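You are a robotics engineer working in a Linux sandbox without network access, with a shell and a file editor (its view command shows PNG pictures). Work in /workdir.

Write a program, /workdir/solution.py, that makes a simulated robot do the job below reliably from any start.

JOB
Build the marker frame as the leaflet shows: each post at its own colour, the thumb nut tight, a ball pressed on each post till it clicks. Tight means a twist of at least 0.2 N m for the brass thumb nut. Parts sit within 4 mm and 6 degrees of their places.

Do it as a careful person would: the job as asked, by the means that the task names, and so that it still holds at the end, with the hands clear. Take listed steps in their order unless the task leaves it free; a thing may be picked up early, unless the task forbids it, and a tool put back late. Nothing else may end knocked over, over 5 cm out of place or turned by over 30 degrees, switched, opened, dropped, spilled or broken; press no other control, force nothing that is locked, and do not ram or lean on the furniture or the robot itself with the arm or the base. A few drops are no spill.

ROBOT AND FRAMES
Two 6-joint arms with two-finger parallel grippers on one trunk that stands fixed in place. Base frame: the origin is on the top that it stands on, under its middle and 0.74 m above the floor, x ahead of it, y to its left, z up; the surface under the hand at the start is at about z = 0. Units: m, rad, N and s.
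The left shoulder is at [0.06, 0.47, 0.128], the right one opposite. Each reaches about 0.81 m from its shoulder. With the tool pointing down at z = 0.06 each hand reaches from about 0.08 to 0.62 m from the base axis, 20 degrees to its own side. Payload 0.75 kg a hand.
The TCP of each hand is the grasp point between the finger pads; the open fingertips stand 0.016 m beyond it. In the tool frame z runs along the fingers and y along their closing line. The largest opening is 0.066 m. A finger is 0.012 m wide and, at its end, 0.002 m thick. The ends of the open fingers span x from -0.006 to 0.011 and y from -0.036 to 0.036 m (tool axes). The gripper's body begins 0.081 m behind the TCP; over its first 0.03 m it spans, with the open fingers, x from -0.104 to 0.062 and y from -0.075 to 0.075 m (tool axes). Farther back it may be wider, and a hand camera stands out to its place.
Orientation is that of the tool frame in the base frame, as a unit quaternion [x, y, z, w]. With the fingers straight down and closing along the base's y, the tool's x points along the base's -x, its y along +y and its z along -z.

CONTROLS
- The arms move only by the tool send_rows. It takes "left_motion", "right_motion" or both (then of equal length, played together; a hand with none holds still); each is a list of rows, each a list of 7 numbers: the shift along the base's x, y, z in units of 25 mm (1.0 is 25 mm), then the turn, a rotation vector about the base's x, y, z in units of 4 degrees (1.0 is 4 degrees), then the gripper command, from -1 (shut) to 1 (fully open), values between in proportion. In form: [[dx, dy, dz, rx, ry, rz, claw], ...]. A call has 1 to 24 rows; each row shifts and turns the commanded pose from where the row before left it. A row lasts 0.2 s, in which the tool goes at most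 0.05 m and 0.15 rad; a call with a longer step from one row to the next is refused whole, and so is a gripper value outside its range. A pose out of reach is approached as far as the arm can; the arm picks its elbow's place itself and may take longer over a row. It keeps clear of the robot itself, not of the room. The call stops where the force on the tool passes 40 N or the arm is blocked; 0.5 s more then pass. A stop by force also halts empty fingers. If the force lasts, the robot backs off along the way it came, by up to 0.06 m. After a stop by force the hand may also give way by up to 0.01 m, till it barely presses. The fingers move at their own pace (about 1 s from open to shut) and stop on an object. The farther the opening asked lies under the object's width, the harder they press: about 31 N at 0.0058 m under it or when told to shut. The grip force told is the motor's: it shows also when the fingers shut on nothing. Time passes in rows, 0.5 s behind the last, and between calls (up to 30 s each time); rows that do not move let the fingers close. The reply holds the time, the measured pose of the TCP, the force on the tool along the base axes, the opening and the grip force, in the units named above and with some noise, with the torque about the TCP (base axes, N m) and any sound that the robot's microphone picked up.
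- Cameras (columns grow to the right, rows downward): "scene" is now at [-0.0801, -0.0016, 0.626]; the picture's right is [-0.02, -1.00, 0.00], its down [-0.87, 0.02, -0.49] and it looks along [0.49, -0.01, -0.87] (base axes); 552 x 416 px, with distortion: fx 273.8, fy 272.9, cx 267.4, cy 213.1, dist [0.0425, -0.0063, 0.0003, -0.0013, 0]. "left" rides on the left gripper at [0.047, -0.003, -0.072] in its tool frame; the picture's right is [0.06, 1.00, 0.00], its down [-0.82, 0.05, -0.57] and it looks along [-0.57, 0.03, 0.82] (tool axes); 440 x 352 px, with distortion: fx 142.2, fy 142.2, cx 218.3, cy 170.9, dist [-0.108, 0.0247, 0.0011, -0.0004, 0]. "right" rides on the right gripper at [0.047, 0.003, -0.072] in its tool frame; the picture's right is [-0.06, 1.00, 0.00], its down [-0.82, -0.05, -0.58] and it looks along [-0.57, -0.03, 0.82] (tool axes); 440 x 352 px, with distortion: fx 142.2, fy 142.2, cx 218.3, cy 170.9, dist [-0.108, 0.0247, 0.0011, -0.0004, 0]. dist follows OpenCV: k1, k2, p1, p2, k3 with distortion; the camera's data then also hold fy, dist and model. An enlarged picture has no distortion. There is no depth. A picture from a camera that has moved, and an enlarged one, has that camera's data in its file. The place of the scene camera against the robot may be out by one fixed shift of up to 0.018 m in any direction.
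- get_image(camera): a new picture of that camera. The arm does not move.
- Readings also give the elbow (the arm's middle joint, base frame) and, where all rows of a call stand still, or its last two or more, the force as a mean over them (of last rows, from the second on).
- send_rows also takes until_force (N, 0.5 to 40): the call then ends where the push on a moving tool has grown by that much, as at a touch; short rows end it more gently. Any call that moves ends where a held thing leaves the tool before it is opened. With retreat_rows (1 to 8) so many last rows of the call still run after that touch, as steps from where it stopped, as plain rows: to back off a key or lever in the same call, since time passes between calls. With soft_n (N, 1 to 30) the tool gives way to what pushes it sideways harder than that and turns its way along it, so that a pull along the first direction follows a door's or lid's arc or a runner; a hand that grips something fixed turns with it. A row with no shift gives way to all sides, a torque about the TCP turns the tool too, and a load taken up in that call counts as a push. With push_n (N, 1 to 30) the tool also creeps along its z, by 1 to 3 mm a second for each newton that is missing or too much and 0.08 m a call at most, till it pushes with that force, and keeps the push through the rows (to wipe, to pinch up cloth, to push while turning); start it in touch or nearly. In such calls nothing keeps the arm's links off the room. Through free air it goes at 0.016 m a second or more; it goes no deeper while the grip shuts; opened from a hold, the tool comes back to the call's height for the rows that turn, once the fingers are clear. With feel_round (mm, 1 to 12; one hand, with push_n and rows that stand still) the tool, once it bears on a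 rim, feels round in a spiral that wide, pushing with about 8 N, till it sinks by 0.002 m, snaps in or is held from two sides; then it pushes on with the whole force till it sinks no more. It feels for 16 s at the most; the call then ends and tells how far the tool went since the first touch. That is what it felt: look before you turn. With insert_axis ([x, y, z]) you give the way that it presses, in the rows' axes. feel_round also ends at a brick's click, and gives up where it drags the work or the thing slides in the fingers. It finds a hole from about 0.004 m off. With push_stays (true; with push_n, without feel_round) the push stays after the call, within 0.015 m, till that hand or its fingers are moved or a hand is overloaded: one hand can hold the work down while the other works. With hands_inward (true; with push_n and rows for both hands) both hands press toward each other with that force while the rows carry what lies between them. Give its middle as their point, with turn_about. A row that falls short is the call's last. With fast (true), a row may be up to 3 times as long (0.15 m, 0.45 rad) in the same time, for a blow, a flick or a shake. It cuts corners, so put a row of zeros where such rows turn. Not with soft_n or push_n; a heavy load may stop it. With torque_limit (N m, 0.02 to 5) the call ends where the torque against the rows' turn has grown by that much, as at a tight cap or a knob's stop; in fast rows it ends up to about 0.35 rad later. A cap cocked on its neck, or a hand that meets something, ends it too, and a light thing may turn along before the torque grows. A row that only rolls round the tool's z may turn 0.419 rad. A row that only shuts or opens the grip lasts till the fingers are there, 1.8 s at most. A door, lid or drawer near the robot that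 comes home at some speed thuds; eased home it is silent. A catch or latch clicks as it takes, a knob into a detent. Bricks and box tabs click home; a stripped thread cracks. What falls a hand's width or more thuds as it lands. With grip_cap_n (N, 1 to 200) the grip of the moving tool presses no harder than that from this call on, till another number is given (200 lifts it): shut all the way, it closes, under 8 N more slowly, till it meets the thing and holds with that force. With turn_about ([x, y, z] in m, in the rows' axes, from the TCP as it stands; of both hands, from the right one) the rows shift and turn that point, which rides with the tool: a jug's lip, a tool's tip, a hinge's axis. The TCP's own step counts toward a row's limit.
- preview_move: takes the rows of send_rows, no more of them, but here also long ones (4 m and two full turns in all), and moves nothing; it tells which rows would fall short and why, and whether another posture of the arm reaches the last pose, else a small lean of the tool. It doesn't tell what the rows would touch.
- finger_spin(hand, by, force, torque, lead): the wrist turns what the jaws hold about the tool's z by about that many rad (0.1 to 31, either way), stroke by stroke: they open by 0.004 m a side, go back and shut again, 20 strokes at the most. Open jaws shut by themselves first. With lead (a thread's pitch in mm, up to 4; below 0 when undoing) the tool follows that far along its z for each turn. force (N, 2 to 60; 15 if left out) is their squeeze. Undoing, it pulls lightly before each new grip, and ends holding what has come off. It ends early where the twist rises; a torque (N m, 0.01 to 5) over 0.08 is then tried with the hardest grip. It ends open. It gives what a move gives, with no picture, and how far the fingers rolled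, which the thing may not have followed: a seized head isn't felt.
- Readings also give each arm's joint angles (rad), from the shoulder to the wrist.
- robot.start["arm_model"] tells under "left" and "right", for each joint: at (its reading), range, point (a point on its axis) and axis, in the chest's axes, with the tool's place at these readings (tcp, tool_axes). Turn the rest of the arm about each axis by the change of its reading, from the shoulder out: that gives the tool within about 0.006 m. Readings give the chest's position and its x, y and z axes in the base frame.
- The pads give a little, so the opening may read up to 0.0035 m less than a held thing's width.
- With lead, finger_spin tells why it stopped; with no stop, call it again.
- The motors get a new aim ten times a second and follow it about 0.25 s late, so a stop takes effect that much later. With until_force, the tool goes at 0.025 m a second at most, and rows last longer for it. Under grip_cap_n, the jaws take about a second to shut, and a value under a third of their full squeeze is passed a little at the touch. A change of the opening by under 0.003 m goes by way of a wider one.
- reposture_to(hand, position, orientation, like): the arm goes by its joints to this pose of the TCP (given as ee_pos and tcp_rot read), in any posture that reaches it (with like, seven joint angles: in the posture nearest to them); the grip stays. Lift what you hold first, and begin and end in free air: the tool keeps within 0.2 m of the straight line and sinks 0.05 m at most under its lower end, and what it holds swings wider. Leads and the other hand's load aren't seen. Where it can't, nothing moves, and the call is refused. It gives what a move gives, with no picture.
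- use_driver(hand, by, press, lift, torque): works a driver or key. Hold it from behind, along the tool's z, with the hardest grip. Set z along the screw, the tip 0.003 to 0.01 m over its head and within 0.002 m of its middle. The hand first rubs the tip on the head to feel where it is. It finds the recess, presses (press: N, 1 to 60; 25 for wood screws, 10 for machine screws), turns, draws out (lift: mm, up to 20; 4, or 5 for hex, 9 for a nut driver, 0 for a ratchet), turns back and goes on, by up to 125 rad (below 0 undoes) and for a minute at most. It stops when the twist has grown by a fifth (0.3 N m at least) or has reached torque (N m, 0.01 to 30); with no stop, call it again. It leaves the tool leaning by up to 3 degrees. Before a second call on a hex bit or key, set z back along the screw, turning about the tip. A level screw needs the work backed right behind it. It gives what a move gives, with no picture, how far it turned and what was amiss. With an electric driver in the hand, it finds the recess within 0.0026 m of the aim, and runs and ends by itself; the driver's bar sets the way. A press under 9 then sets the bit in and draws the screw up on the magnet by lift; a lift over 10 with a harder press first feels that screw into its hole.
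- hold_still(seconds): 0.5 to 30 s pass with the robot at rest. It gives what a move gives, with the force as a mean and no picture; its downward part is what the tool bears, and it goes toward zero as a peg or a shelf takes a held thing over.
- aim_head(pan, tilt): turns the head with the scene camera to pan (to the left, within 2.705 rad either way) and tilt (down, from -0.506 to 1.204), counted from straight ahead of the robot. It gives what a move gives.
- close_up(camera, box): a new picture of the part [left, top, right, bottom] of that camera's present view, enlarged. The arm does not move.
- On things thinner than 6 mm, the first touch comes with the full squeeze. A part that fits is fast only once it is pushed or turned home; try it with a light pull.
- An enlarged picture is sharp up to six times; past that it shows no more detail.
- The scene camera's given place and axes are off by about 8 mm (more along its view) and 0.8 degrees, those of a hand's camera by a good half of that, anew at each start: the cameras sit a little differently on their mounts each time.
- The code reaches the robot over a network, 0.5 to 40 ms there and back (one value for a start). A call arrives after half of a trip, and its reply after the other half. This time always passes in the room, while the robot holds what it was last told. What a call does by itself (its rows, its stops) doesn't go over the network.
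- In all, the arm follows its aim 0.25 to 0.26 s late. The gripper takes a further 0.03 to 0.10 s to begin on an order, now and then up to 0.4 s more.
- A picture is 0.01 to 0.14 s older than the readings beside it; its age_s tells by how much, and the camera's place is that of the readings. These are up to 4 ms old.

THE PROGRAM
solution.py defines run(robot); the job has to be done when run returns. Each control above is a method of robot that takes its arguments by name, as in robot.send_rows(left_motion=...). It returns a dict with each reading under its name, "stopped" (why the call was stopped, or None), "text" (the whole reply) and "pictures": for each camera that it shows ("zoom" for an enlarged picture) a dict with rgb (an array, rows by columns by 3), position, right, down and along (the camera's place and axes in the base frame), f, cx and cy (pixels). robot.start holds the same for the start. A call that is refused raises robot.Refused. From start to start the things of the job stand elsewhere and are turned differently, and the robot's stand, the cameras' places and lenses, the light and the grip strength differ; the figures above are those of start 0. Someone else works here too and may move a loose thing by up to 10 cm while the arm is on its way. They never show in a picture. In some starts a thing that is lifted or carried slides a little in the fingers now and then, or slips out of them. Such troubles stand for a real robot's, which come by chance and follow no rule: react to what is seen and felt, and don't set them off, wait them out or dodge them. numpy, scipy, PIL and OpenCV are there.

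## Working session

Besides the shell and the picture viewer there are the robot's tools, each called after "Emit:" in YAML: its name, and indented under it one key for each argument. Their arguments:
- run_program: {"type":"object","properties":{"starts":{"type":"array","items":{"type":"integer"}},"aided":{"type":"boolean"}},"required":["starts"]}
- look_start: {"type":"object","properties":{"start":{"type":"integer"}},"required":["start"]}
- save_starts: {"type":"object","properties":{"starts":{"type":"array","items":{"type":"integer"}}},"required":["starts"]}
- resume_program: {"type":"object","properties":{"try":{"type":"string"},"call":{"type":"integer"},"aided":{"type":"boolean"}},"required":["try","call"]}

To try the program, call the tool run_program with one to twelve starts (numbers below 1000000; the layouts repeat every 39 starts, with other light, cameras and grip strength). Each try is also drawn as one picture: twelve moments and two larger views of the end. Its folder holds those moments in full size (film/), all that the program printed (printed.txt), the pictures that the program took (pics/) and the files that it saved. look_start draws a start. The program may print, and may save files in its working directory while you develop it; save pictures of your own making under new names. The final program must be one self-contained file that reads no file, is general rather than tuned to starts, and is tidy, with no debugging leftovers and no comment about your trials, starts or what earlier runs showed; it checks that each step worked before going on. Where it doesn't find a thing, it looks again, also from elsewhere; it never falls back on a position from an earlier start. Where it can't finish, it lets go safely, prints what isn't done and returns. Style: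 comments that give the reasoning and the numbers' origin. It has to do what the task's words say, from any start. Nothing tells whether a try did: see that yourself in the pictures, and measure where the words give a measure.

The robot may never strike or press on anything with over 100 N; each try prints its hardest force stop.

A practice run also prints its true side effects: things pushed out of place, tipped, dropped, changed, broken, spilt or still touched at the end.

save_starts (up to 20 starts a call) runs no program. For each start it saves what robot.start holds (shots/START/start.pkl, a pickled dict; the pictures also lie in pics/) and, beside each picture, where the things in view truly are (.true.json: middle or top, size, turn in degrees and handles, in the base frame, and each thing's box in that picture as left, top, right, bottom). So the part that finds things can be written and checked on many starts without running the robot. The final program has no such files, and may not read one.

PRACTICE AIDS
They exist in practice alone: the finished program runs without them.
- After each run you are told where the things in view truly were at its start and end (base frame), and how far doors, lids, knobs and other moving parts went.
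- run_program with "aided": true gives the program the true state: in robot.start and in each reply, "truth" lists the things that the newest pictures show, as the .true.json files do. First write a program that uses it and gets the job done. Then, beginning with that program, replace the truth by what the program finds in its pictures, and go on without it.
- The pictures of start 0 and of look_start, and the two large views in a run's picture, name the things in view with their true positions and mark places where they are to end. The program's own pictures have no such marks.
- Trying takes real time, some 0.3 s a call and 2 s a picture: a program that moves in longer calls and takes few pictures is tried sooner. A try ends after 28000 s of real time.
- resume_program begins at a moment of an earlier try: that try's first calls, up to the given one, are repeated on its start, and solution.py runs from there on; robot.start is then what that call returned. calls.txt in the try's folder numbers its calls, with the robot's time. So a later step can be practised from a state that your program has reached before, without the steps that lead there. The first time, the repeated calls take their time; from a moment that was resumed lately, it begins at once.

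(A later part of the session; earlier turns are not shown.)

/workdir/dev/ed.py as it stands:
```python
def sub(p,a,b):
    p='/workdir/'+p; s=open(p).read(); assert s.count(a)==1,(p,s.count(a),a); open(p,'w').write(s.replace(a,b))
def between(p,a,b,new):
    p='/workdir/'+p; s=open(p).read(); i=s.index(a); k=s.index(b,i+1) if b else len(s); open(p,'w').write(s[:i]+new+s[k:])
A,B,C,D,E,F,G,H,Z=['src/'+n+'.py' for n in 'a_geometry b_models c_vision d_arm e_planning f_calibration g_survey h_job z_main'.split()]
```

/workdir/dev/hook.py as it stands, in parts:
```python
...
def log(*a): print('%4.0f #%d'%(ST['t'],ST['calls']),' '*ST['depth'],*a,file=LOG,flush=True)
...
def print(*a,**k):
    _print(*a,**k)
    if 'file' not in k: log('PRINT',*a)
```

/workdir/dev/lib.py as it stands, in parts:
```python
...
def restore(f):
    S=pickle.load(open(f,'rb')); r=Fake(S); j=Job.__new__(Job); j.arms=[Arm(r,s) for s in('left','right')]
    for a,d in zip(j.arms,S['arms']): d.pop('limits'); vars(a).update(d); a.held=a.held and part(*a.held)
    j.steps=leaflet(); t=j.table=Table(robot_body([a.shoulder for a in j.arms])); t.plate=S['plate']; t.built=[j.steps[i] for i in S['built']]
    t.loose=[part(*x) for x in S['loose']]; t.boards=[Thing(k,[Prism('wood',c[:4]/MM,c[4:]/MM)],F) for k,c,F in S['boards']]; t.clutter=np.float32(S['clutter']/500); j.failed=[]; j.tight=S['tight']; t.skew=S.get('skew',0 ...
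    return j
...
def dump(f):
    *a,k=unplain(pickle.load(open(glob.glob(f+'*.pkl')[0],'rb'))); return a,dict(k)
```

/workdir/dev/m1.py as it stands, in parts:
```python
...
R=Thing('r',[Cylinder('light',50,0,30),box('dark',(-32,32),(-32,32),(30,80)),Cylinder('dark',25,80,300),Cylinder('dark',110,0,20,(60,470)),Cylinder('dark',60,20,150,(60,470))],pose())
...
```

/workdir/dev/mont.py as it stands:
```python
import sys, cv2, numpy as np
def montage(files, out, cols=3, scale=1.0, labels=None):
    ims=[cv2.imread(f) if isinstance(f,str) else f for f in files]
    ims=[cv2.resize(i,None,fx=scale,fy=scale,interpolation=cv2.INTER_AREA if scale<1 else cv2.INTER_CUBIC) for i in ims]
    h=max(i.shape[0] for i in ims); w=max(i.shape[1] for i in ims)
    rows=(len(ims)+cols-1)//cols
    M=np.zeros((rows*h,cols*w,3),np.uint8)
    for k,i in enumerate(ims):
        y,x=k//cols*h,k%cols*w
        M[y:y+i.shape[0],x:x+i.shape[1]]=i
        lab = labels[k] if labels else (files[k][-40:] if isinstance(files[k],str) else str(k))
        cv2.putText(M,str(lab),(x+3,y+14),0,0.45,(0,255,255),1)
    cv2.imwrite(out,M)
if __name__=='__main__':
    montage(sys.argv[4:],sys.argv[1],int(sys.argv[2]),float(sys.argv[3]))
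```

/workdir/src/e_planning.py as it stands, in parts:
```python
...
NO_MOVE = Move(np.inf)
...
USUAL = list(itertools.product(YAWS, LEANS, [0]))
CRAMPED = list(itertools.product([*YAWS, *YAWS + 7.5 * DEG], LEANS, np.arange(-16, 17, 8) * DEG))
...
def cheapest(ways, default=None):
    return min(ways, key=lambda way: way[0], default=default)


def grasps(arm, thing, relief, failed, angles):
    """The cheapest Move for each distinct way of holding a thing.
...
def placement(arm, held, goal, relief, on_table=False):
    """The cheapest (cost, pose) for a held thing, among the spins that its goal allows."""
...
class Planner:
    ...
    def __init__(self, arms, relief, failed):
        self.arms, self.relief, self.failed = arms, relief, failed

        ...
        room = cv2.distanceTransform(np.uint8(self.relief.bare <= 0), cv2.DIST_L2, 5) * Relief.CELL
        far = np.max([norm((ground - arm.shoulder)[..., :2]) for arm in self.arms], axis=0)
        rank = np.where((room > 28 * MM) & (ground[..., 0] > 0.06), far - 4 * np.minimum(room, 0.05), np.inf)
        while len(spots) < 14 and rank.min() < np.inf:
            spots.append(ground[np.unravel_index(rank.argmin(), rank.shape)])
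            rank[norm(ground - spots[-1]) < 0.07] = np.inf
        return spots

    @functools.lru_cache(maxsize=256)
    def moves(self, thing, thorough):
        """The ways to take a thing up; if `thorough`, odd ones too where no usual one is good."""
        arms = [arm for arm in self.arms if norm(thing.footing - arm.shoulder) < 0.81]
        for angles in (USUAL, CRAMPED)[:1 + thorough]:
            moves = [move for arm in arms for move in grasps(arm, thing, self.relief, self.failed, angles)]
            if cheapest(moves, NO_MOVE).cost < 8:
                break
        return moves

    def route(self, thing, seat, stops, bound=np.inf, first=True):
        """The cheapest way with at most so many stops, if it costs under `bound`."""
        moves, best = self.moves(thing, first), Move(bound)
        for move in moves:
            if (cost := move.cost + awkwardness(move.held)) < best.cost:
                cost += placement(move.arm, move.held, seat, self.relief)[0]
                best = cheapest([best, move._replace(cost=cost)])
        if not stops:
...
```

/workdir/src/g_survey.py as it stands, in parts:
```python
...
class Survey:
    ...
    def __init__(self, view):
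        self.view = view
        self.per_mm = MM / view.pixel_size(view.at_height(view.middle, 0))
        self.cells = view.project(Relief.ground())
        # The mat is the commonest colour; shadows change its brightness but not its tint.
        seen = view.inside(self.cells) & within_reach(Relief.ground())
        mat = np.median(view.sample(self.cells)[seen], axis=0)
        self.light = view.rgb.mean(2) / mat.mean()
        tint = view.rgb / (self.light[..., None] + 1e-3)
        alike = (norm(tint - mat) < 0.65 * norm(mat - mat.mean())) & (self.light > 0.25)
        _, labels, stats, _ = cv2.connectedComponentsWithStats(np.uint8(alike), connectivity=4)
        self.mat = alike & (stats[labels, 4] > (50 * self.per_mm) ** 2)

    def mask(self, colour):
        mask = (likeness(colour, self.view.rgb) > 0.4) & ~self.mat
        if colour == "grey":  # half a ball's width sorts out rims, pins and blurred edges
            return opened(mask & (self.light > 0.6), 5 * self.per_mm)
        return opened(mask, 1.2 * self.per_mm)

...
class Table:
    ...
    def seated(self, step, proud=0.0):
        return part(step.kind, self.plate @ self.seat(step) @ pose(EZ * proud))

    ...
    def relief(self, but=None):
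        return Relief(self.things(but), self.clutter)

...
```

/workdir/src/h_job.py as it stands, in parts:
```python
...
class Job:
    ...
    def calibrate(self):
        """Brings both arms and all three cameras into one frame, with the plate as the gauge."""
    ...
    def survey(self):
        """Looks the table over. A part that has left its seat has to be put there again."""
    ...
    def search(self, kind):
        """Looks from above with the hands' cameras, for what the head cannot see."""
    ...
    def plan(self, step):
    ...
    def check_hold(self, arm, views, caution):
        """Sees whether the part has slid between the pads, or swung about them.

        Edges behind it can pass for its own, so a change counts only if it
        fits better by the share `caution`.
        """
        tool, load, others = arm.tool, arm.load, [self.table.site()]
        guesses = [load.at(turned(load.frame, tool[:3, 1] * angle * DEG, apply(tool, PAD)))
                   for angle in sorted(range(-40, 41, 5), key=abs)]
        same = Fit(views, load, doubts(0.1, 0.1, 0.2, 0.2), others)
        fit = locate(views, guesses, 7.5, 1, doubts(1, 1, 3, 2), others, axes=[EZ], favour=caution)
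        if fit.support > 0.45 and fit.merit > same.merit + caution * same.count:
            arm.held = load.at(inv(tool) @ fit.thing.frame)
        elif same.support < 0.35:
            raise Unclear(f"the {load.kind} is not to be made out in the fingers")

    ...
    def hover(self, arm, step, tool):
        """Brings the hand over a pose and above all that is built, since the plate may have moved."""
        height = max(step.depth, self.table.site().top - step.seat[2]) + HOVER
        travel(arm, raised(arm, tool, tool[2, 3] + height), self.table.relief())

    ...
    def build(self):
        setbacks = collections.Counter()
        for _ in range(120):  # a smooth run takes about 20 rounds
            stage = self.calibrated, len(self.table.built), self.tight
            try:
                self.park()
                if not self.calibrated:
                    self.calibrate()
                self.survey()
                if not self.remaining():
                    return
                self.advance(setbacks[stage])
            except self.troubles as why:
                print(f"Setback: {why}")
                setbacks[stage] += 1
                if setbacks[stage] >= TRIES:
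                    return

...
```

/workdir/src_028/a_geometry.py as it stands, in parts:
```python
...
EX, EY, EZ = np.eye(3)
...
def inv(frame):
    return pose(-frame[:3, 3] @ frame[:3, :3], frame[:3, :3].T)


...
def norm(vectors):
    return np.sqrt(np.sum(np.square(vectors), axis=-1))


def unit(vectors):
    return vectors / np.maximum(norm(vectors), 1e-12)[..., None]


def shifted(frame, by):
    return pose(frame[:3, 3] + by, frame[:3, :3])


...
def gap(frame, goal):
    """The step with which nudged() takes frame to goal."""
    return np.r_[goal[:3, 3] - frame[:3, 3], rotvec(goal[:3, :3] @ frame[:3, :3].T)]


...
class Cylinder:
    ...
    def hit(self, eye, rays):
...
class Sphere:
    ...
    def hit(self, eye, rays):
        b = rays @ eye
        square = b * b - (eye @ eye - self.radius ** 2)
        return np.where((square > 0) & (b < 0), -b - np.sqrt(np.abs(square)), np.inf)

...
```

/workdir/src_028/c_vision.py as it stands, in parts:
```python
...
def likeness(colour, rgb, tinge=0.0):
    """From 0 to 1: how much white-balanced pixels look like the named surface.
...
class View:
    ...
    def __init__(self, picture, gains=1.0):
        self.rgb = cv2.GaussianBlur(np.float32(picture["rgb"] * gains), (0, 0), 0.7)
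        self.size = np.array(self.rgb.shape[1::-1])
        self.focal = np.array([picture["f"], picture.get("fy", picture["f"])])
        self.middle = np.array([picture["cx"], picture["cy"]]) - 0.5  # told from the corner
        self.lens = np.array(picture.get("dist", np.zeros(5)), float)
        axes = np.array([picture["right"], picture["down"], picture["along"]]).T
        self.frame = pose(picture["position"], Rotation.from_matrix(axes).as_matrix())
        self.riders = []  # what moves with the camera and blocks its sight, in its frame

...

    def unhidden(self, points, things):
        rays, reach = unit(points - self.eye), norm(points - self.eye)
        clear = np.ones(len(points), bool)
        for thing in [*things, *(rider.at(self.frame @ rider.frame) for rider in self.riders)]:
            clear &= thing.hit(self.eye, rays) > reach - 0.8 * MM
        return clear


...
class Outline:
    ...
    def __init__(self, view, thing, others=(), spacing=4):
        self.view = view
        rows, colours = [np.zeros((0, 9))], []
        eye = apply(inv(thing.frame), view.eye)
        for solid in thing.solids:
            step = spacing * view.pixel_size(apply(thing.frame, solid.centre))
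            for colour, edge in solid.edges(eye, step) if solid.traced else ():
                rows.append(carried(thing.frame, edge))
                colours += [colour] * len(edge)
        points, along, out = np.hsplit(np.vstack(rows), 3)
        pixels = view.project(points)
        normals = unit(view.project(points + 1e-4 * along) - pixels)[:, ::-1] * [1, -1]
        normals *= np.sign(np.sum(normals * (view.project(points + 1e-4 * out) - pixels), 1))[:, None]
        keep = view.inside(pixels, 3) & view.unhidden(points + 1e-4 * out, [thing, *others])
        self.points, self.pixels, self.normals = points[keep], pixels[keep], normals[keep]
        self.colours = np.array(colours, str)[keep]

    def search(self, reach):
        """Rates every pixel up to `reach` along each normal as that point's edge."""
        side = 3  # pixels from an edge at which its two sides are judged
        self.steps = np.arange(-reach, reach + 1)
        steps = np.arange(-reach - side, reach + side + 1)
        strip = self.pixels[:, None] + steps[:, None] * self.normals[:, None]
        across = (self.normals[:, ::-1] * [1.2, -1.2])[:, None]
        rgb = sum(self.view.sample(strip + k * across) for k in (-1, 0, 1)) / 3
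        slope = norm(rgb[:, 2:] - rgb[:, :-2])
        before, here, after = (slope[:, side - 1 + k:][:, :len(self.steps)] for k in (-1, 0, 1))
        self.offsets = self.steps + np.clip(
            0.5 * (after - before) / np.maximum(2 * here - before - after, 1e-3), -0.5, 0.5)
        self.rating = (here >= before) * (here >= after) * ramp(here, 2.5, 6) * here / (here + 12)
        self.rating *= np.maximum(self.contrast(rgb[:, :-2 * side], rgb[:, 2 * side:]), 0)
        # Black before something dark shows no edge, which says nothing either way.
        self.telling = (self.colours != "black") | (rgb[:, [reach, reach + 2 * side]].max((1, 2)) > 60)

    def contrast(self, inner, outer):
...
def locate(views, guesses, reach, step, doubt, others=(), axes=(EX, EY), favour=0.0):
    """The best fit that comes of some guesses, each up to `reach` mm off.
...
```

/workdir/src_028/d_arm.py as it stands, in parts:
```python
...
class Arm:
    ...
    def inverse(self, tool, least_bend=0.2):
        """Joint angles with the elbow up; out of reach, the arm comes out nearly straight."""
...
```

View /tmp/m.png

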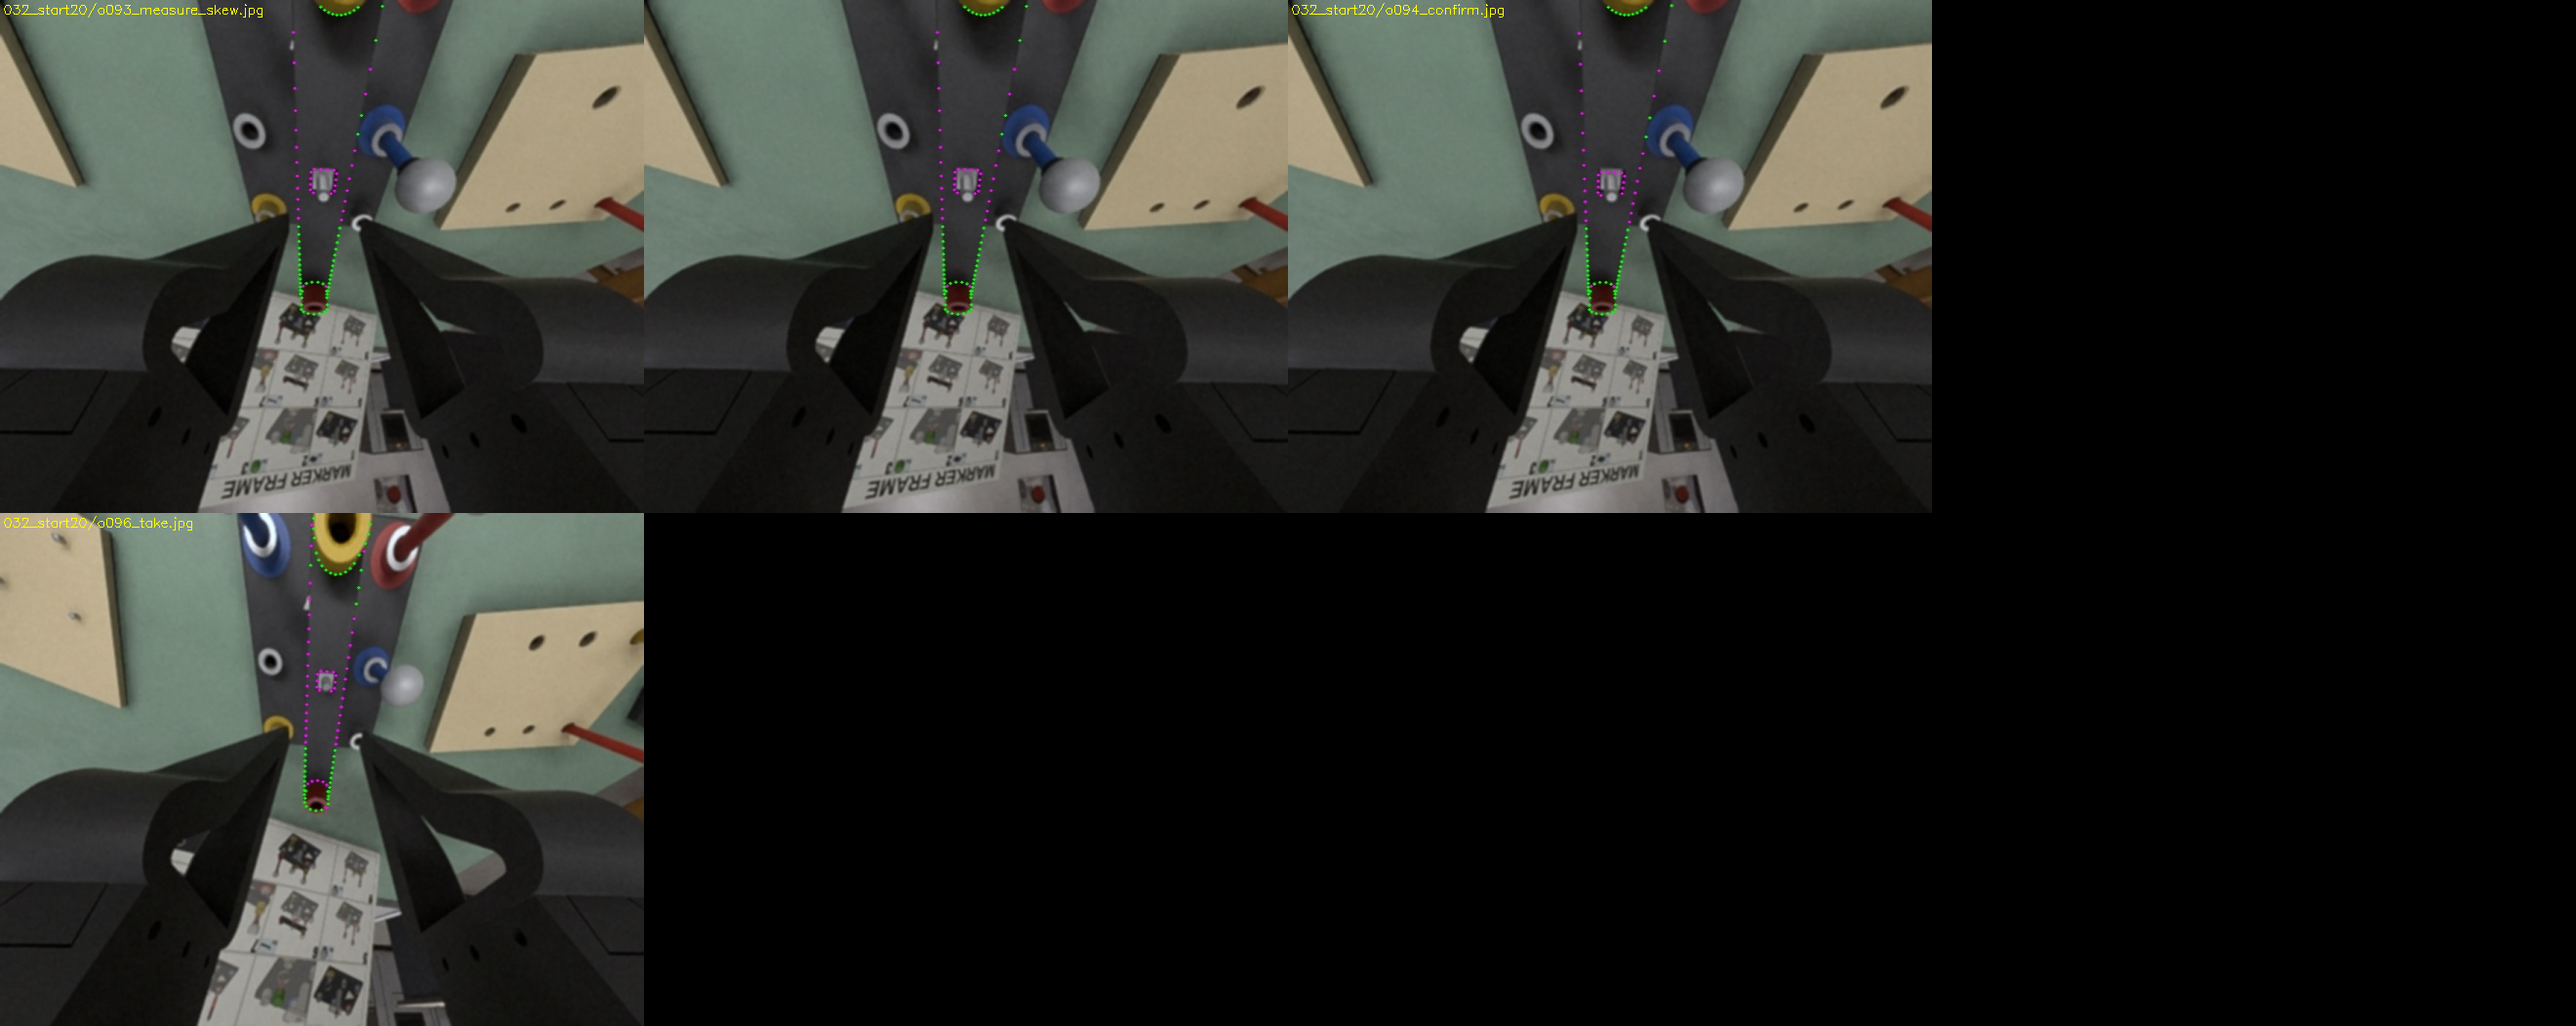

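```bash
cd /workdir/dev; cat > st.py <<'EOF'
import re,glob,sys,collections,numpy as np
np.set_printoptions(precision=2,suppress=True,linewidth=200)
D=collections.defaultdict(list)
for f in sum([sorted(glob.glob(f'/workdir/runs/{r}_*/log.txt')) for r in sys.argv[1:]],[]):
    for l in open(f):
        m=re.search(r'(\w+) (\w+)\[[^\]]*\] t(\d+) sup ([\d.]+) n (\d+) \[([^\]]*)\] (o\d+)',l)
        if m: D[m[1],m[2]].append((float(m[4]),int(m[5]),int(m[3]),np.array(m[6].replace('-',' -').split(),float),f[14:-8].replace('_start','_')+'/'+m[7]))
for k,v in sorted(D.items()):
    s=np.array([x[0] for x in v]); d=np.array([x[3] for x in v]); xy=np.hypot(d[:,0],d[:,1])
    print('%-12s %-7s n%4d sup min %.2f (%s) p10 %.2f med %.2f | xy max %.1f z %.1f..%.1f (%s) tilt max %d'%(*k,len(v),s.min(),v[s.argmin()][4],*np.percentile(s,[10,50]),xy.max(),d[:,2].min(),d[:,2].max(),v[abs(d[:,2]).argmax()][4],max(x[2] for x in v)))
EOF
python3 st.py 028 032; grep -c 'home False' ../runs/032_*/log.txt | tr '\n' ' '; grep -B6 -A6 'was stopped' ../runs/032_start28/log.txt | cut -c1-200
```

```text
check_hold   ball    n 316 sup min 0.70 (028_89/o066) p10 0.85 med 0.92 | xy max 1.9 z -1.1..3.6 (032_23/o082) tilt max 144
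check_hold   bar     n  55 sup min 0.58 (028_91/o098) p10 0.67 med 0.77 | xy max 1.5 z -0.5..5.2 (032_25/o092) tilt max 13
check_hold   blue    n 112 sup min 0.71 (028_83/o058) p10 0.80 med 0.89 | xy max 5.2 z -2.0..3.0 (032_22/o051) tilt max 7
check_hold   level   n  63 sup min 0.73 (032_25/o016) p10 0.84 med 0.91 | xy max 2.4 z -8.9..1.2 (032_28/o017) tilt max 171
check_hold   nut     n  70 sup min 0.57 (032_23/o098) p10 0.75 med 0.83 | xy max 2.0 z -2.2..3.2 (032_28/o108) tilt max 11
check_hold   red     n 113 sup min 0.69 (028_83/o028) p10 0.74 med 0.87 | xy max 13.7 z -1.5..4.5 (028_85/o035) tilt max 15
check_hold   yellow  n 102 sup min 0.59 (028_84/o173) p10 0.73 med 0.84 | xy max 3.1 z -10.2..3.4 (032_18/o153) tilt max 5
confirm      bar     n  22 sup min 0.55 (028_84/o108) p10 0.58 med 0.67 | xy max 1.0 z -1.2..2.1 (032_20/o094) tilt max 2
confirm      blue    n  44 sup min 0.72 (032_17/o038) p10 0.76 med 0.83 | xy max 1.3 z -2.3..0.1 (028_86/o061) tilt max 1
confirm      level   n  23 sup min 0.37 (028_85/o021) p10 0.85 med 0.89 | xy max 1.5 z -0.3..2.8 (028_85/o021) tilt max 2
confirm      nut     n 206 sup min 0.67 (028_88/o129) p10 0.79 med 0.86 | xy max 0.7 z -0.8..6.1 (028_84/o121) tilt max 2
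confirm      red     n  41 sup min 0.76 (032_23/o154) p10 0.80 med 0.86 | xy max 1.0 z -1.7..-0.0 (032_18/o149) tilt max 2
confirm      yellow  n  41 sup min 0.58 (032_17/o168) p10 0.69 med 0.78 | xy max 1.0 z -1.7..-0.3 (028_89/o174) tilt max 1
find_mount   fingers n  48 sup min 1.00 (028_79/o006) p10 1.00 med 1.00 | xy max 1.0 z -1.1..2.7 (028_86/o011) tilt max 0
measure_skew bar     n 468 sup min 0.38 (032_23/o106) p10 0.60 med 0.80 | xy max 0.9 z -1.0..1.0 (032_23/o165) tilt max 1
sight_plate  plate   n 192 sup min 0.77 (032_16/o010) p10 0.86 med 0.92 | xy max 40.7 z -13.0..23.1 (032_18/o007) tilt max 6
sight_seat   plate   n1031 sup min 0.69 (032_25/o094) p10 0.79 med 0.86 | xy max 3.0 z -3.6..1.7 (032_23/o017) tilt max 1
take         ball    n 261 sup min 0.02 (032_27/o058) p10 0.85 med 0.92 | xy max 20.8 z -6.0..5.2 (032_17/o079) tilt max 144
take         bar     n  45 sup min 0.50 (032_20/o096) p10 0.79 med 0.88 | xy max 5.3 z -3.5..3.6 (028_84/o099) tilt max 7
take         blue    n  88 sup min 0.73 (028_83/o054) p10 0.84 med 0.91 | xy max 5.5 z -4.6..2.5 (032_23/o031) tilt max 3
take         level   n  54 sup min 0.00 (028_82/o013) p10 0.80 med 0.96 | xy max 28.0 z -2.8..18.5 (028_82/o013) tilt max 180
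take         nut     n  61 sup min 0.66 (032_23/o102) p10 0.85 med 0.91 | xy max 7.1 z -4.3..9.4 (032_29/o096) tilt max 5
take         red     n  82 sup min 0.66 (032_23/o145) p10 0.80 med 0.89 | xy max 6.4 z -4.5..2.9 (032_23/o022) tilt max 3
take         yellow  n  82 sup min 0.60 (032_23/o157) p10 0.78 med 0.87 | xy max 10.7 z -2.9..1.9 (032_23/o040) tilt max 5
../runs/032_start16/log.txt:0 ../runs/032_start17/log.txt:0 ../runs/032_start18/log.txt:0 ../runs/032_start20/log.txt:0 ../runs/032_start22/log.txt:0 ../runs/032_start23/log.txt:0 ../runs/032_start25/log.txt:1 ../runs/032_start27/log.txt:0 ../runs/032_start28/log.txt:1 ../runs/032_start29/log.txt:0 ../runs/032_start81/log.txt:0 ../runs/032_start82/log.txt:0  123 #107  take level[431 -84   0] t0 sup 0.99 n 199 [-0.   0.1 -0.  -0.  -0.   0. ] o014
 123 #107  same sup 1.00 n 114
 129 #114  same sup 0.92 n 110
 129 #114  check_hold level[430 -84  22] t1 sup 0.96 n 113 [ 0.5  0.3 -0.7 -0.3 -0.   0. ] o015
 129 #114  held w 22.4 27.2 [-1.  -0.1  0.4  0.2 -0.   0. ]
 136 #116  {} F [1.7, 2.4, 0.0] T [-0.15, 0.15, 0.02] w 0.0224 ['right hand out of reach, approached as far as the arm can: row 4 (row 4: the arm is stretched; short by 0.007 m and 0.105 rad)']
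 136 #116  PRINT Setback: the right arm was stopped: row 4 (row 4: the arm is stretched; short by 0.007 m and 0.105 rad)
 143 #127  survey plate[253   9   0] t0 tray[ 287 -224    0] t0 rack[168 240   0] t0 bar[ 438 -270    3] t4 red[187 317   4] t0 red[220 233   4] t0 blue[203 275   4] t0 blue[120 242   4] t0 nut[  66 -
 143 #127  o016
 150 #130  same sup 0.12 n 15
 150 #130  check_hold level[ 164 -172    9] t1 sup 0.97 n 95 [ 0.2  0.5 -8.9 -0.8 -0.3  0. ] o017
 166 #147  survey plate[253   9   0] t0 tray[ 286 -224    0] t0 rack[168 240   0] t0 bar[ 438 -270    3] t4 red[187 317   4] t0 red[220 233   4] t0 blue[203 275   4] t0 blue[120 242   4] t0 nut[  66 -
 166 #147  o018
```

```bash
cd /workdir/dev; grep -B9 -A9 'home False' ../runs/032_start25/log.txt | cut -c1-160; echo; grep -B12 -A12 'home False' ../runs/032_start28/log.txt | grep -v skew| cut -c1-160; echo; grep 'PLAN bubble' ../runs/032_start28/log.txt;  grep -B8 -A3 'o021' ../runs/028_start85/log.txt | cut -c1-160; cat > k9.py <<'EOF'
from lib import *
fs=sorted(glob.glob('/workdir/runs/032_start28/s*.pkl'))
j=restore(fs[1]); a=j.arms[1]; j0=restore(fs[0]); m=j0.plan(j0.steps[0]); step=j.steps[0]
c,goal=placement(a,a.held,j.table.seated(step).frame,j.table.relief()); tool=goal@inv(a.held.frame)
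print(c,a.inverse(tool),a.offsets,a.limits)
a.joints=a.inverse(shifted(m.thing.frame@inv(m.held.frame),EZ*.024))-a.offsets
def follow(p): print(p-a.offsets); raise SystemExit
a.follow=follow
j.hover(a,step,tool)
EOF
python3 k9.py
```

```text
 636 #562  held w 23.5 26.6 [ 0.1  0.  -0.5  0.   0.1  0. ]
 646 #570  same sup 0.74 n 98
 646 #570  check_hold bar[349  42 147] t0 sup 0.74 n 98 [ 0.   0.1  0.   0.1 -0.4 -0.2] o089
 646 #570  sight_seat plate[348  42   0] t0 sup 0.89 n 212 [ 0.5  0.3  0.4  0.  -0.3 -0.1] o090
 652 #578  sight_seat plate[348  42   0] t0 sup 0.85 n 211 [ 0.3 -0.  -0.1  0.3  0.2  0. ] o091
 657 #584  mouth [ 0.2  0.8 22.5  0.4  0.1  0. ] 0.7
 659 #585  {'push_n': 8} F [1.1, 4.6, 8.2] T [-0.29, 0.22, -0.05] w 0.0235 []
 664 #586  {'push_n': 9, 'feel_round': 3} F [-4.1, -8.7, -4.0] T [0.14, -0.2, -0.04] w 0.0235 ['stopped in row 8 (right hand): it sank and bears again, or is he
 666 #587  {'push_n': 1} F [-1.1, -0.7, 5.3] T [-0.13, -0.08, -0.08] w 0.0235 []
 666 #587  home False [-0.3  1.   1.9  1.  -1.   0.4]
 672 #593  same sup 0.23 n 31
 672 #593  check_hold bar[349  42 151] t13 sup 0.72 n 104 [-0.3 -0.3  5.2 -4.8 11.9  0.2] o092
 672 #593  sight_seat plate[348  42   0] t0 sup 0.91 n 204 [-0.4 -0.2  0.1 -0.3 -0.  -0. ] o093
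 677 #601  sight_seat plate[348  42   0] t0 sup 0.69 n 185 [ 0.6  0.2 -0.3  0.1  0.2  0. ] o094
 681 #605  mouth [-0.5 -0.8 20.9  0.2  0.1 -0.1] 2.2
 683 #606  {'push_n': 8} F [-1.4, -1.3, 10.7] T [-0.33, 0.0, -0.15] w 0.0235 []
 686 #607  {'push_n': 1} F [0.5, 1.6, 3.8] T [-0.2, 0.05, -0.11] w 0.0235 []
 686 #607  home True [-0.7  0.2  1.2 -0.  -0.4  0.5]
 689 #612  sight_seat plate[348  42   1] t0 sup 0.75 n 317 [-0.3  0.1  0.6 -0.1 -0.  -0. ] o095

 252 #213  same sup 0.81 n 66
 258 #219  same sup 0.80 n 77
 258 #219  check_hold red[218 234  28] t0 sup 0.86 n 83 [ 0.1  0.2  0.5 -0.1  0.   0. ] o030
 258 #219  held w 8.8 27.1 [-0.3  0.2 -0.5  0.1  0.   0. ]
 264 #224  same sup 0.88 n 81
 264 #224  check_hold red[170  40 125] t0 sup 0.91 n 86 [ 0.  -0.1  0.4 -0.4 -0.2 -0. ] o031
 264 #224  sight_seat plate[252   8   0] t0 sup 0.93 n 489 [-0.7 -0.7 -0.4 -0.2  0.4 -0.1] o032
 268 #229  sight_seat plate[252   8  -1] t0 sup 0.95 n 416 [ 0.5  0.1 -0.1 -0.1 -0.1  0.1] o033
 274 #236  mouth [ 0.9 -1.7 17.4 -0.3 -0.3  0. ] 2.7
 276 #237  {'push_n': 8} F [-0.8, 2.5, 10.7] T [0.28, 0.05, 0.0] w 0.0088 []
 279 #238  {'push_n': 10} F [-1.5, 2.7, 12.6] T [0.28, 0.05, 0.01] w 0.0088 []
 281 #239  {'push_n': 1} F [-0.4, 0.7, 4.2] T [0.1, -0.01, 0.01] w 0.0088 []
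 281 #239  home False [ 0.8 -2.5  1.8 -0.6 -0.3  0. ]
 287 #245  same sup 0.20 n 19
 287 #245  check_hold red[172  31 129] t15 sup 0.71 n 53 [  1.9  -8.3  -0.6 -13.8  -3.1   0.1] o034
 287 #245  sight_seat plate[252   8   0] t0 sup 0.94 n 537 [-0.7 -0.2  0.   0.   0.1 -0.1] o035
 294 #252  sight_seat plate[252   8  -1] t1 sup 0.97 n 364 [ 0.5 -0.1 -0.4 -0.   0.1 -0. ] o036
 299 #259  mouth [ 1.  -1.5 17.3 -0.4 -0.1  0. ] 3.6
 302 #260  {'push_n': 8} F [0.2, -4.2, 13.3] T [0.28, 0.14, 0.01] w 0.0088 []
 304 #261  {'push_n': 1} F [0.6, -2.0, 4.2] T [-0.03, 0.04, 0.05] w 0.0088 []
 304 #261  home True [ 0.8 -1.1 -3.2 -0.4 -0.1  0. ]
 308 #266  sight_seat plate[252   8  -1] t0 sup 0.88 n 468 [ 0.   0.   0.  -0.  -0.2  0. ] o037
 308 #266  confirm red[170  40  13] t1 sup 0.82 n 65 [ 0.1  0.1 -0.4  0.3  0.2 -0. ] o038
 319 #277  survey plate[253   9   0] t0 tray[ 286 -224    0] t0 rack[168 240   0] t0 bar[ 438 -270    3] t4 red[187 317   4] t0 blue[203 275   4] t0 blue[120 24
 319 #277  o039

 103 #98  PLAN bubble level right cost 3.7 level[432 -84  -1] t0 lean -0 
 166 #147  PLAN bubble level right cost 3.6 level[ 164 -171    0] t0 lean 0 
 148 #146  check_hold level[291  17  25] t1 sup 0.87 n 111 [ 0.4  0.1  0.5 -0.1 -0.5 -0. ] o018
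 148 #146  sight_seat plate[230   9   1] t0 sup 0.90 n 285 [ 0.2 -0.5  0.6 -0.1  0.1  0.1] o019
 150 #148  mouth [ 0.5 -0.6  2.8  0.1 -0.1  0. ] 4.0
 153 #149  {'push_n': 8} F [-3.6, 5.1, 9.3] T [-0.07, -0.1, 0.04] w 0.0225 []
 169 #150  {'push_n': 9, 'feel_round': 3} F [4.2, -11.2, 10.9] T [0.27, 0.05, -0.04] w 0.0225 []
 172 #151  {'push_n': 1} F [4.8, -12.4, 5.4] T [0.14, 0.03, -0.04] w 0.0225 []
 172 #151  home True [-1.1 -0.  -1.1 -0.1 -0.5 -0. ]
 176 #156  sight_seat plate[229   9   1] t0 sup 0.87 n 308 [-0.3  0.  -0.2  0.  -0.1 -0.1] o020
 176 #156  confirm level[290  18  18] t1 sup 0.37 n 40 [-0.8  1.3  2.8 -1.1 -0.4 -0. ] o021
 176 #156  PRINT Setback: the level does not sit right
 189 #175  survey plate[229  10   0] t0 tray[ 271 -230    0] t0 rack[246 222   0] t0 bar[ 415 -243   -2] t0 red[309 269   4] t1 red[282 183   4] t1 blue[208 252
 189 #175  o022
2.124408648750366 [ 1.1   0.8   0.96 -0.    1.39 -2.24] [-0.02 -0.    0.    0.02  0.   -0.05] [[-3.03 -1.8   0.05 -3.03 -1.81 -3.03]
 [ 3.03  1.2   3.09  3.03  2.18  3.03]]
[[ 0.83  0.72  1.02 -0.01  1.4   0.07]
 [ 0.83  0.71  0.98 -0.01  1.45  0.07]
 [ 0.83  0.7   0.93 -0.01  1.51  0.07]
 [ 0.83  0.7   0.88 -0.01  1.56  0.07]
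 [ 0.83  0.7   0.81 -0.01  1.63  0.07]
 [ 0.83  0.71  0.74 -0.01  1.69  0.07]
 [ 0.84  0.71  0.73 -0.01  1.7  -0.02]
 [ 0.85  0.72  0.72 -0.01  1.7  -0.1 ]
 [ 0.86  0.72  0.72 -0.01  1.7  -0.19]
 [ 0.87  0.73  0.71 -0.02  1.71 -0.28]
 [ 0.88  0.73  0.7  -0.02  1.71 -0.37]
 [ 0.89  0.73  0.7  -0.02  1.71 -0.45]
 [ 0.91  0.74  0.69 -0.02  1.71 -0.54]
 [ 0.92  0.74  0.68 -0.02  1.72 -0.63]
 [ 0.93  0.74  0.68 -0.02  1.72 -0.71]
 [ 0.94  0.75  0.67 -0.02  1.72 -0.8 ]
 [ 0.95  0.75  0.66 -0.02  1.73 -0.89]
 [ 0.96  0.76  0.65 -0.02  1.73 -0.97]
 [ 0.97  0.76  0.65 -0.02  1.73 -1.06]
 [ 0.98  0.76  0.64 -0.02  1.74 -1.15]
 [ 1.    0.77  0.63 -0.02  1.74 -1.23]
 [ 1.01  0.77  0.63 -0.02  1.74 -1.32]
 [ 1.02  0.77  0.62 -0.02  1.75 -1.41]
 [ 1.03  0.78  0.61 -0.02  1.75 -1.5 ]
 [ 1.04  0.78  0.61 -0.02  1.75 -1.58]
 [ 1.05  0.79  0.6  -0.02  1.76 -1.67]
 [ 1.06  0.79  0.59 -0.02  1.76 -1.76]
 [ 1.07  0.79  0.59 -0.02  1.76 -1.84]
 [ 1.09  0.8   0.58 -0.02  1.77 -1.93]
 [ 1.1   0.8   0.57 -0.02  1.77 -2.02]
 [ 1.11  0.8   0.56 -0.02  1.77 -2.1 ]
 [ 1.12  0.81  0.56 -0.02  1.78 -2.19]
 [ 1.12  0.81  0.56 -0.02  1.78 -2.19]]
```

```bash
cd /workdir/runs; grep -B6 -A14 'o153' 032_start18/log.txt | grep -v skew | cut -c1-160; python3 ../dev/mont.py /tmp/m.png 3 0.8 032_start28/o015*.jpg 032_start28/o017*.jpg 032_start28/o034*.jpg 032_start18/o152*.jpg 032_start18/o153*.jpg 032_start25/o092*.jpg
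```

```text
 969 #884  o150
 969 #884  PLAN yellow post at (-58, 0) mm on the bar left cost 1.3 yellow[263 335   4] t1 lean 11 
 982 #889  take yellow[261 335   5] t3 sup 0.91 n 49 [-2.9 -0.1  0.5 -1.8 -0.1  0. ] o151
 986 #894  take yellow[261 334   6] t4 sup 0.84 n 113 [ 0.3 -0.6  1.7 -1.7  0.2  0. ] o152
 986 #894  same sup 0.89 n 71
 991 #900  same sup 0.43 n 45
 991 #900  check_hold yellow[258 337  21] t1 sup 0.91 n 90 [  0.8   1.1 -10.2   3.6  -1.7   0. ] o153
 991 #900  held w 8.9 26.1 [ 4.   0.6  9.4 -0.7  4.2  0.1]
1005 #908  same sup 0.88 n 61
1005 #908  check_hold yellow[213 -43 204] t1 sup 0.87 n 59 [-0.2 -0.2 -0.2  0.1  0.5  0. ] o154
1005 #908  sight_seat plate[190  11   1] t0 sup 0.80 n 409 [-1.3 -0.9  0.5  0.2 -0.  -0.1] o155
1012 #915  sight_seat plate[189  11   1] t0 sup 0.87 n 614 [-0.   0.3  0.4 -0.   0.1  0. ] o157
1015 #918  mouth [ 1.3  0.4 15.3  0.2 -0.2 -0. ] 0.8
1017 #919  {'push_n': 8} F [0.8, -4.8, 11.6] T [0.21, 0.03, 0.05] w 0.0086 []
1020 #920  {'push_n': 1} F [0.1, -1.7, 8.1] T [0.27, 0.05, 0.02] w 0.0086 []
1020 #920  home True [ 1.1 -0.1 -1.3  0.  -0.3 -0. ]
1023 #925  sight_seat plate[190  11   0] t0 sup 0.88 n 682 [ 0.4 -0.  -0.5 -0.  -0.2  0. ] o159
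```

View /tmp/m.png

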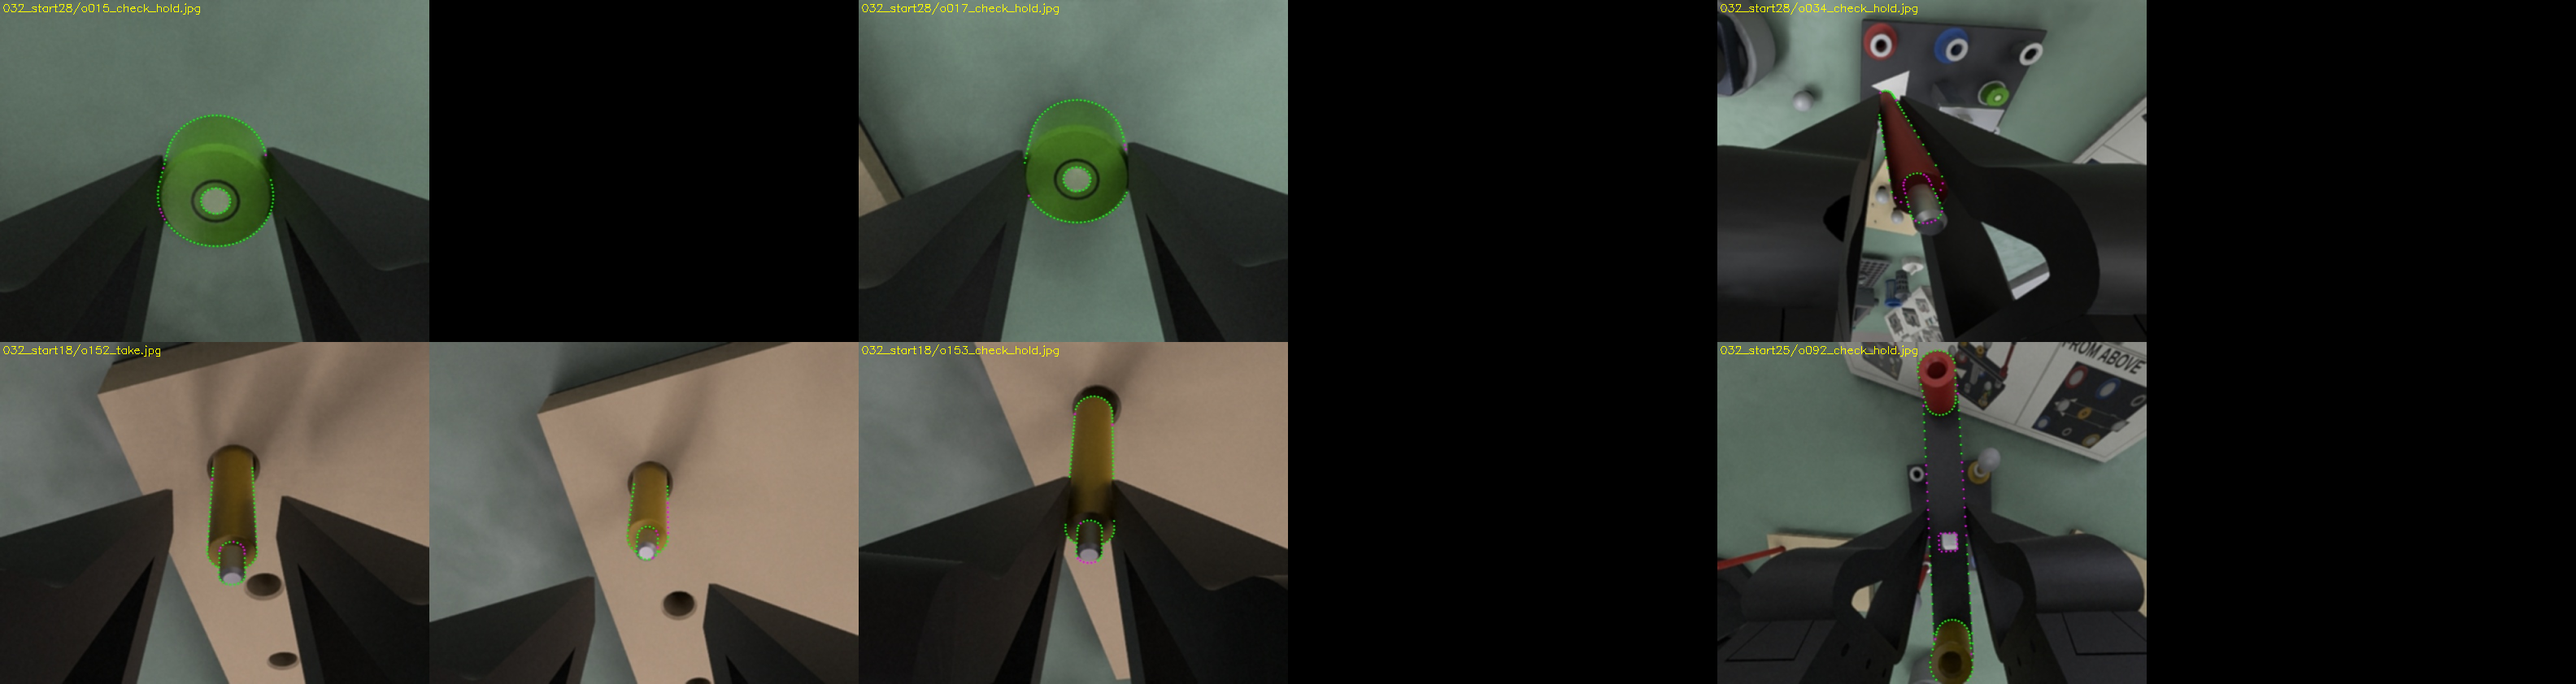

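```bash
cd /workdir; cp -r src src_032; cd dev; cat > e.py <<'EOF'
from ed import *
# memory
sub(C,'''cv2.GaussianBlur(np.float32(picture["rgb"] * gains), (0, 0), 0.7)''','''cv2.GaussianBlur(np.multiply(picture["rgb"], gains, dtype=np.float32), (0, 0), 0.7)''')
sub(C,'''    def unhidden(self''','''    def where(self, test):
        """The mask of the pixels whose colour passes a test, made in bands to spare memory."""
        return np.vstack([test(band) for band in np.array_split(self.rgb, 16)])

    def unhidden(self''')
between(G,"        self.light = view.rgb.mean(2)","        _, labels, stats",'''        self.bright = view.where(lambda rgb: rgb.mean(2) > 0.6 * mat.mean())

        def matches(rgb):
            light = rgb.mean(2) / mat.mean()
            tint = rgb / (light[..., None] + 1e-3)
            return (norm(tint - mat) < 0.65 * norm(mat - mat.mean())) & (light > 0.25)

        alike = view.where(matches)
''')
sub(G,"(stats[labels, 4] > (50 * self.per_mm) ** 2)","(stats[:, 4] > (50 * self.per_mm) ** 2)[labels]")
sub(G,"mask = (likeness(colour, self.view.rgb) > 0.4) & ~self.mat","mask = self.view.where(lambda rgb: likeness(colour, rgb) > 0.4) & ~self.mat")
sub(G,"mask & (self.light > 0.6)","mask & self.bright")
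sub(E,'''    @functools.lru_cache(maxsize=256)
    def moves(self, thing, thorough):
        """The ways to take a thing up; if `thorough`, odd ones too where no usual one is good."""
        arms = [arm for arm in self.arms if norm(thing.footing - arm.shoulder) < 0.81]
        for angles in (USUAL, CRAMPED)[:1 + thorough]:
            moves = [move for arm in arms for move in grasps(arm, thing, self.relief, self.failed, angles)]
            if cheapest(moves, NO_MOVE).cost < 8:
                break
        return moves
''','''    def moves(self, thing, thorough):
        """The ways to take a thing up; if `thorough`, odd ones too where no usual one is good."""
        if thing not in self.known:
            for angles in (USUAL, CRAMPED)[:1 + thorough]:
                self.known[thing] = [move for arm in self.arms if norm(thing.footing - arm.shoulder) < 0.81
                                     for move in grasps(arm, thing, self.relief, self.failed, angles)]
                if cheapest(self.known[thing], NO_MOVE).cost < 8:
                    break
        return self.known[thing]
''')
sub(E,"self.arms, self.relief, self.failed = arms, relief, failed","self.arms, self.relief, self.failed, self.known = arms, relief, failed, {}")
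# bar against the plate
sub(C,'''        self.colours = np.array(colours, str)[keep]
''','''        self.colours = np.array(colours, str)[keep]
        self.faint = np.zeros(len(self.points), bool)  # as is the dark bar before the dark plate
        for other in others:
            if (thing.kind, other.kind) == ("bar", "plate"):
                before = other.hit(view.eye, unit(self.points - view.eye)) < np.inf
                self.faint = before & (self.colours == "dark")
''')
sub(C,'''        # Black before something dark shows no edge, which says nothing either way.
        self.telling = (self.colours != "black") | (rgb[:, [reach, reach + 2 * side]].max((1, 2)) > 60)
''','''        # An edge that cannot show, like black before something dark, says nothing either way.
        murky = rgb[:, [reach, reach + 2 * side]].max((1, 2)) <= 60
        self.telling = ~self.faint & ~(murky & (self.colours == "black"))
''')
sub(H,"locate(views, guesses, 7.5, 1,","locate(views, guesses, 12, 1,")
sub(H,'''                    self.calibrate()
                self.survey()''','''                    self.calibrate()
                    continue
                self.survey()''')
EOF
python3 e.py; python3 m1.py | sed -n '3,5p;$p'; cat > b1.py <<'EOF'
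from lib import *
import re, multiprocessing as mp
cv2.setNumThreads(1)
L=[]
for f in sorted(glob.glob('/workdir/runs/028_*/log.txt')+glob.glob('/workdir/runs/032_*/log.txt')):
    for l in open(f):
        m=re.search(r'(take|check_hold|confirm) bar\[.* (o\d+)',l)
        if m: L.append((m[1],f[:-7]+m[2]))
def one(x):
    out=[]
    for col in ('hole','shiny'):
        a,k=dump(x[1])
        for g in a[1]: g.solids[1].colour=col
        f=locate(*a,**k); out.append(np.r_[f.support,f.count,gap(a[1][0].frame,f.thing.frame)/U])
    return np.array(out)
with mp.Pool(2) as p: R=np.array(p.map(one,L))
for who in('take','check_hold','confirm'):
    r=R[[x[0]==who for x in L]]; print(who,len(r),'sup min',r[:,:,0].min(0),'mean',r[:,:,0].mean(0),'n',r[:,:,1].mean(0),'\n  rms',np.sqrt((r[:,:,2:]**2).mean(0)).ravel(),'\n  max',abs(r[:,:,2:]).max(0).ravel(),'\n  diff',abs(r[:,0,2:]-r[:,1,2:]).max(0))
EOF
timeout 500 python3 b1.py
```

```text
pano rss 148 peak 160
update rss 214 peak 229
del rss 169 peak 229
ball rss 169 peak 229
take 45 sup min [0.72 0.75] mean [0.88 0.88] n [142.38 143.27] 
  rms [1.77 0.86 1.46 0.46 0.34 0.25 1.76 0.86 1.46 0.48 0.37 0.25] 
  max [5.15 2.6  3.64 1.13 1.09 0.8  5.05 2.6  3.64 1.13 1.14 0.8 ] 
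  diff [0.1  0.19 0.13 0.34 0.34 0.01]
check_hold 55 sup min [0.7  0.76] mean [0.83 0.88] n [85.73 90.55] 
  rms [0.28 0.25 0.93 0.74 1.64 0.12 0.32 0.28 0.87 0.71 1.64 0.11] 
  max [ 1.49  0.87  5.24  4.82 11.88  0.47  1.63  0.77  5.02  4.66 11.84  0.46] 
  diff [0.52 0.8  1.16 0.57 0.69 0.13]
confirm 22 sup min [0.75 0.83] mean [0.82 0.91] n [79.5  87.77] 
  rms [0.33 0.37 0.67 0.48 0.45 0.05 0.38 0.41 0.59 0.51 0.47 0.08] 
  max [0.69 1.01 2.13 1.04 1.15 0.17 0.81 0.98 1.18 1.15 1.15 0.32] 
  diff [0.26 0.42 2.58 0.5  1.51 0.24]
```

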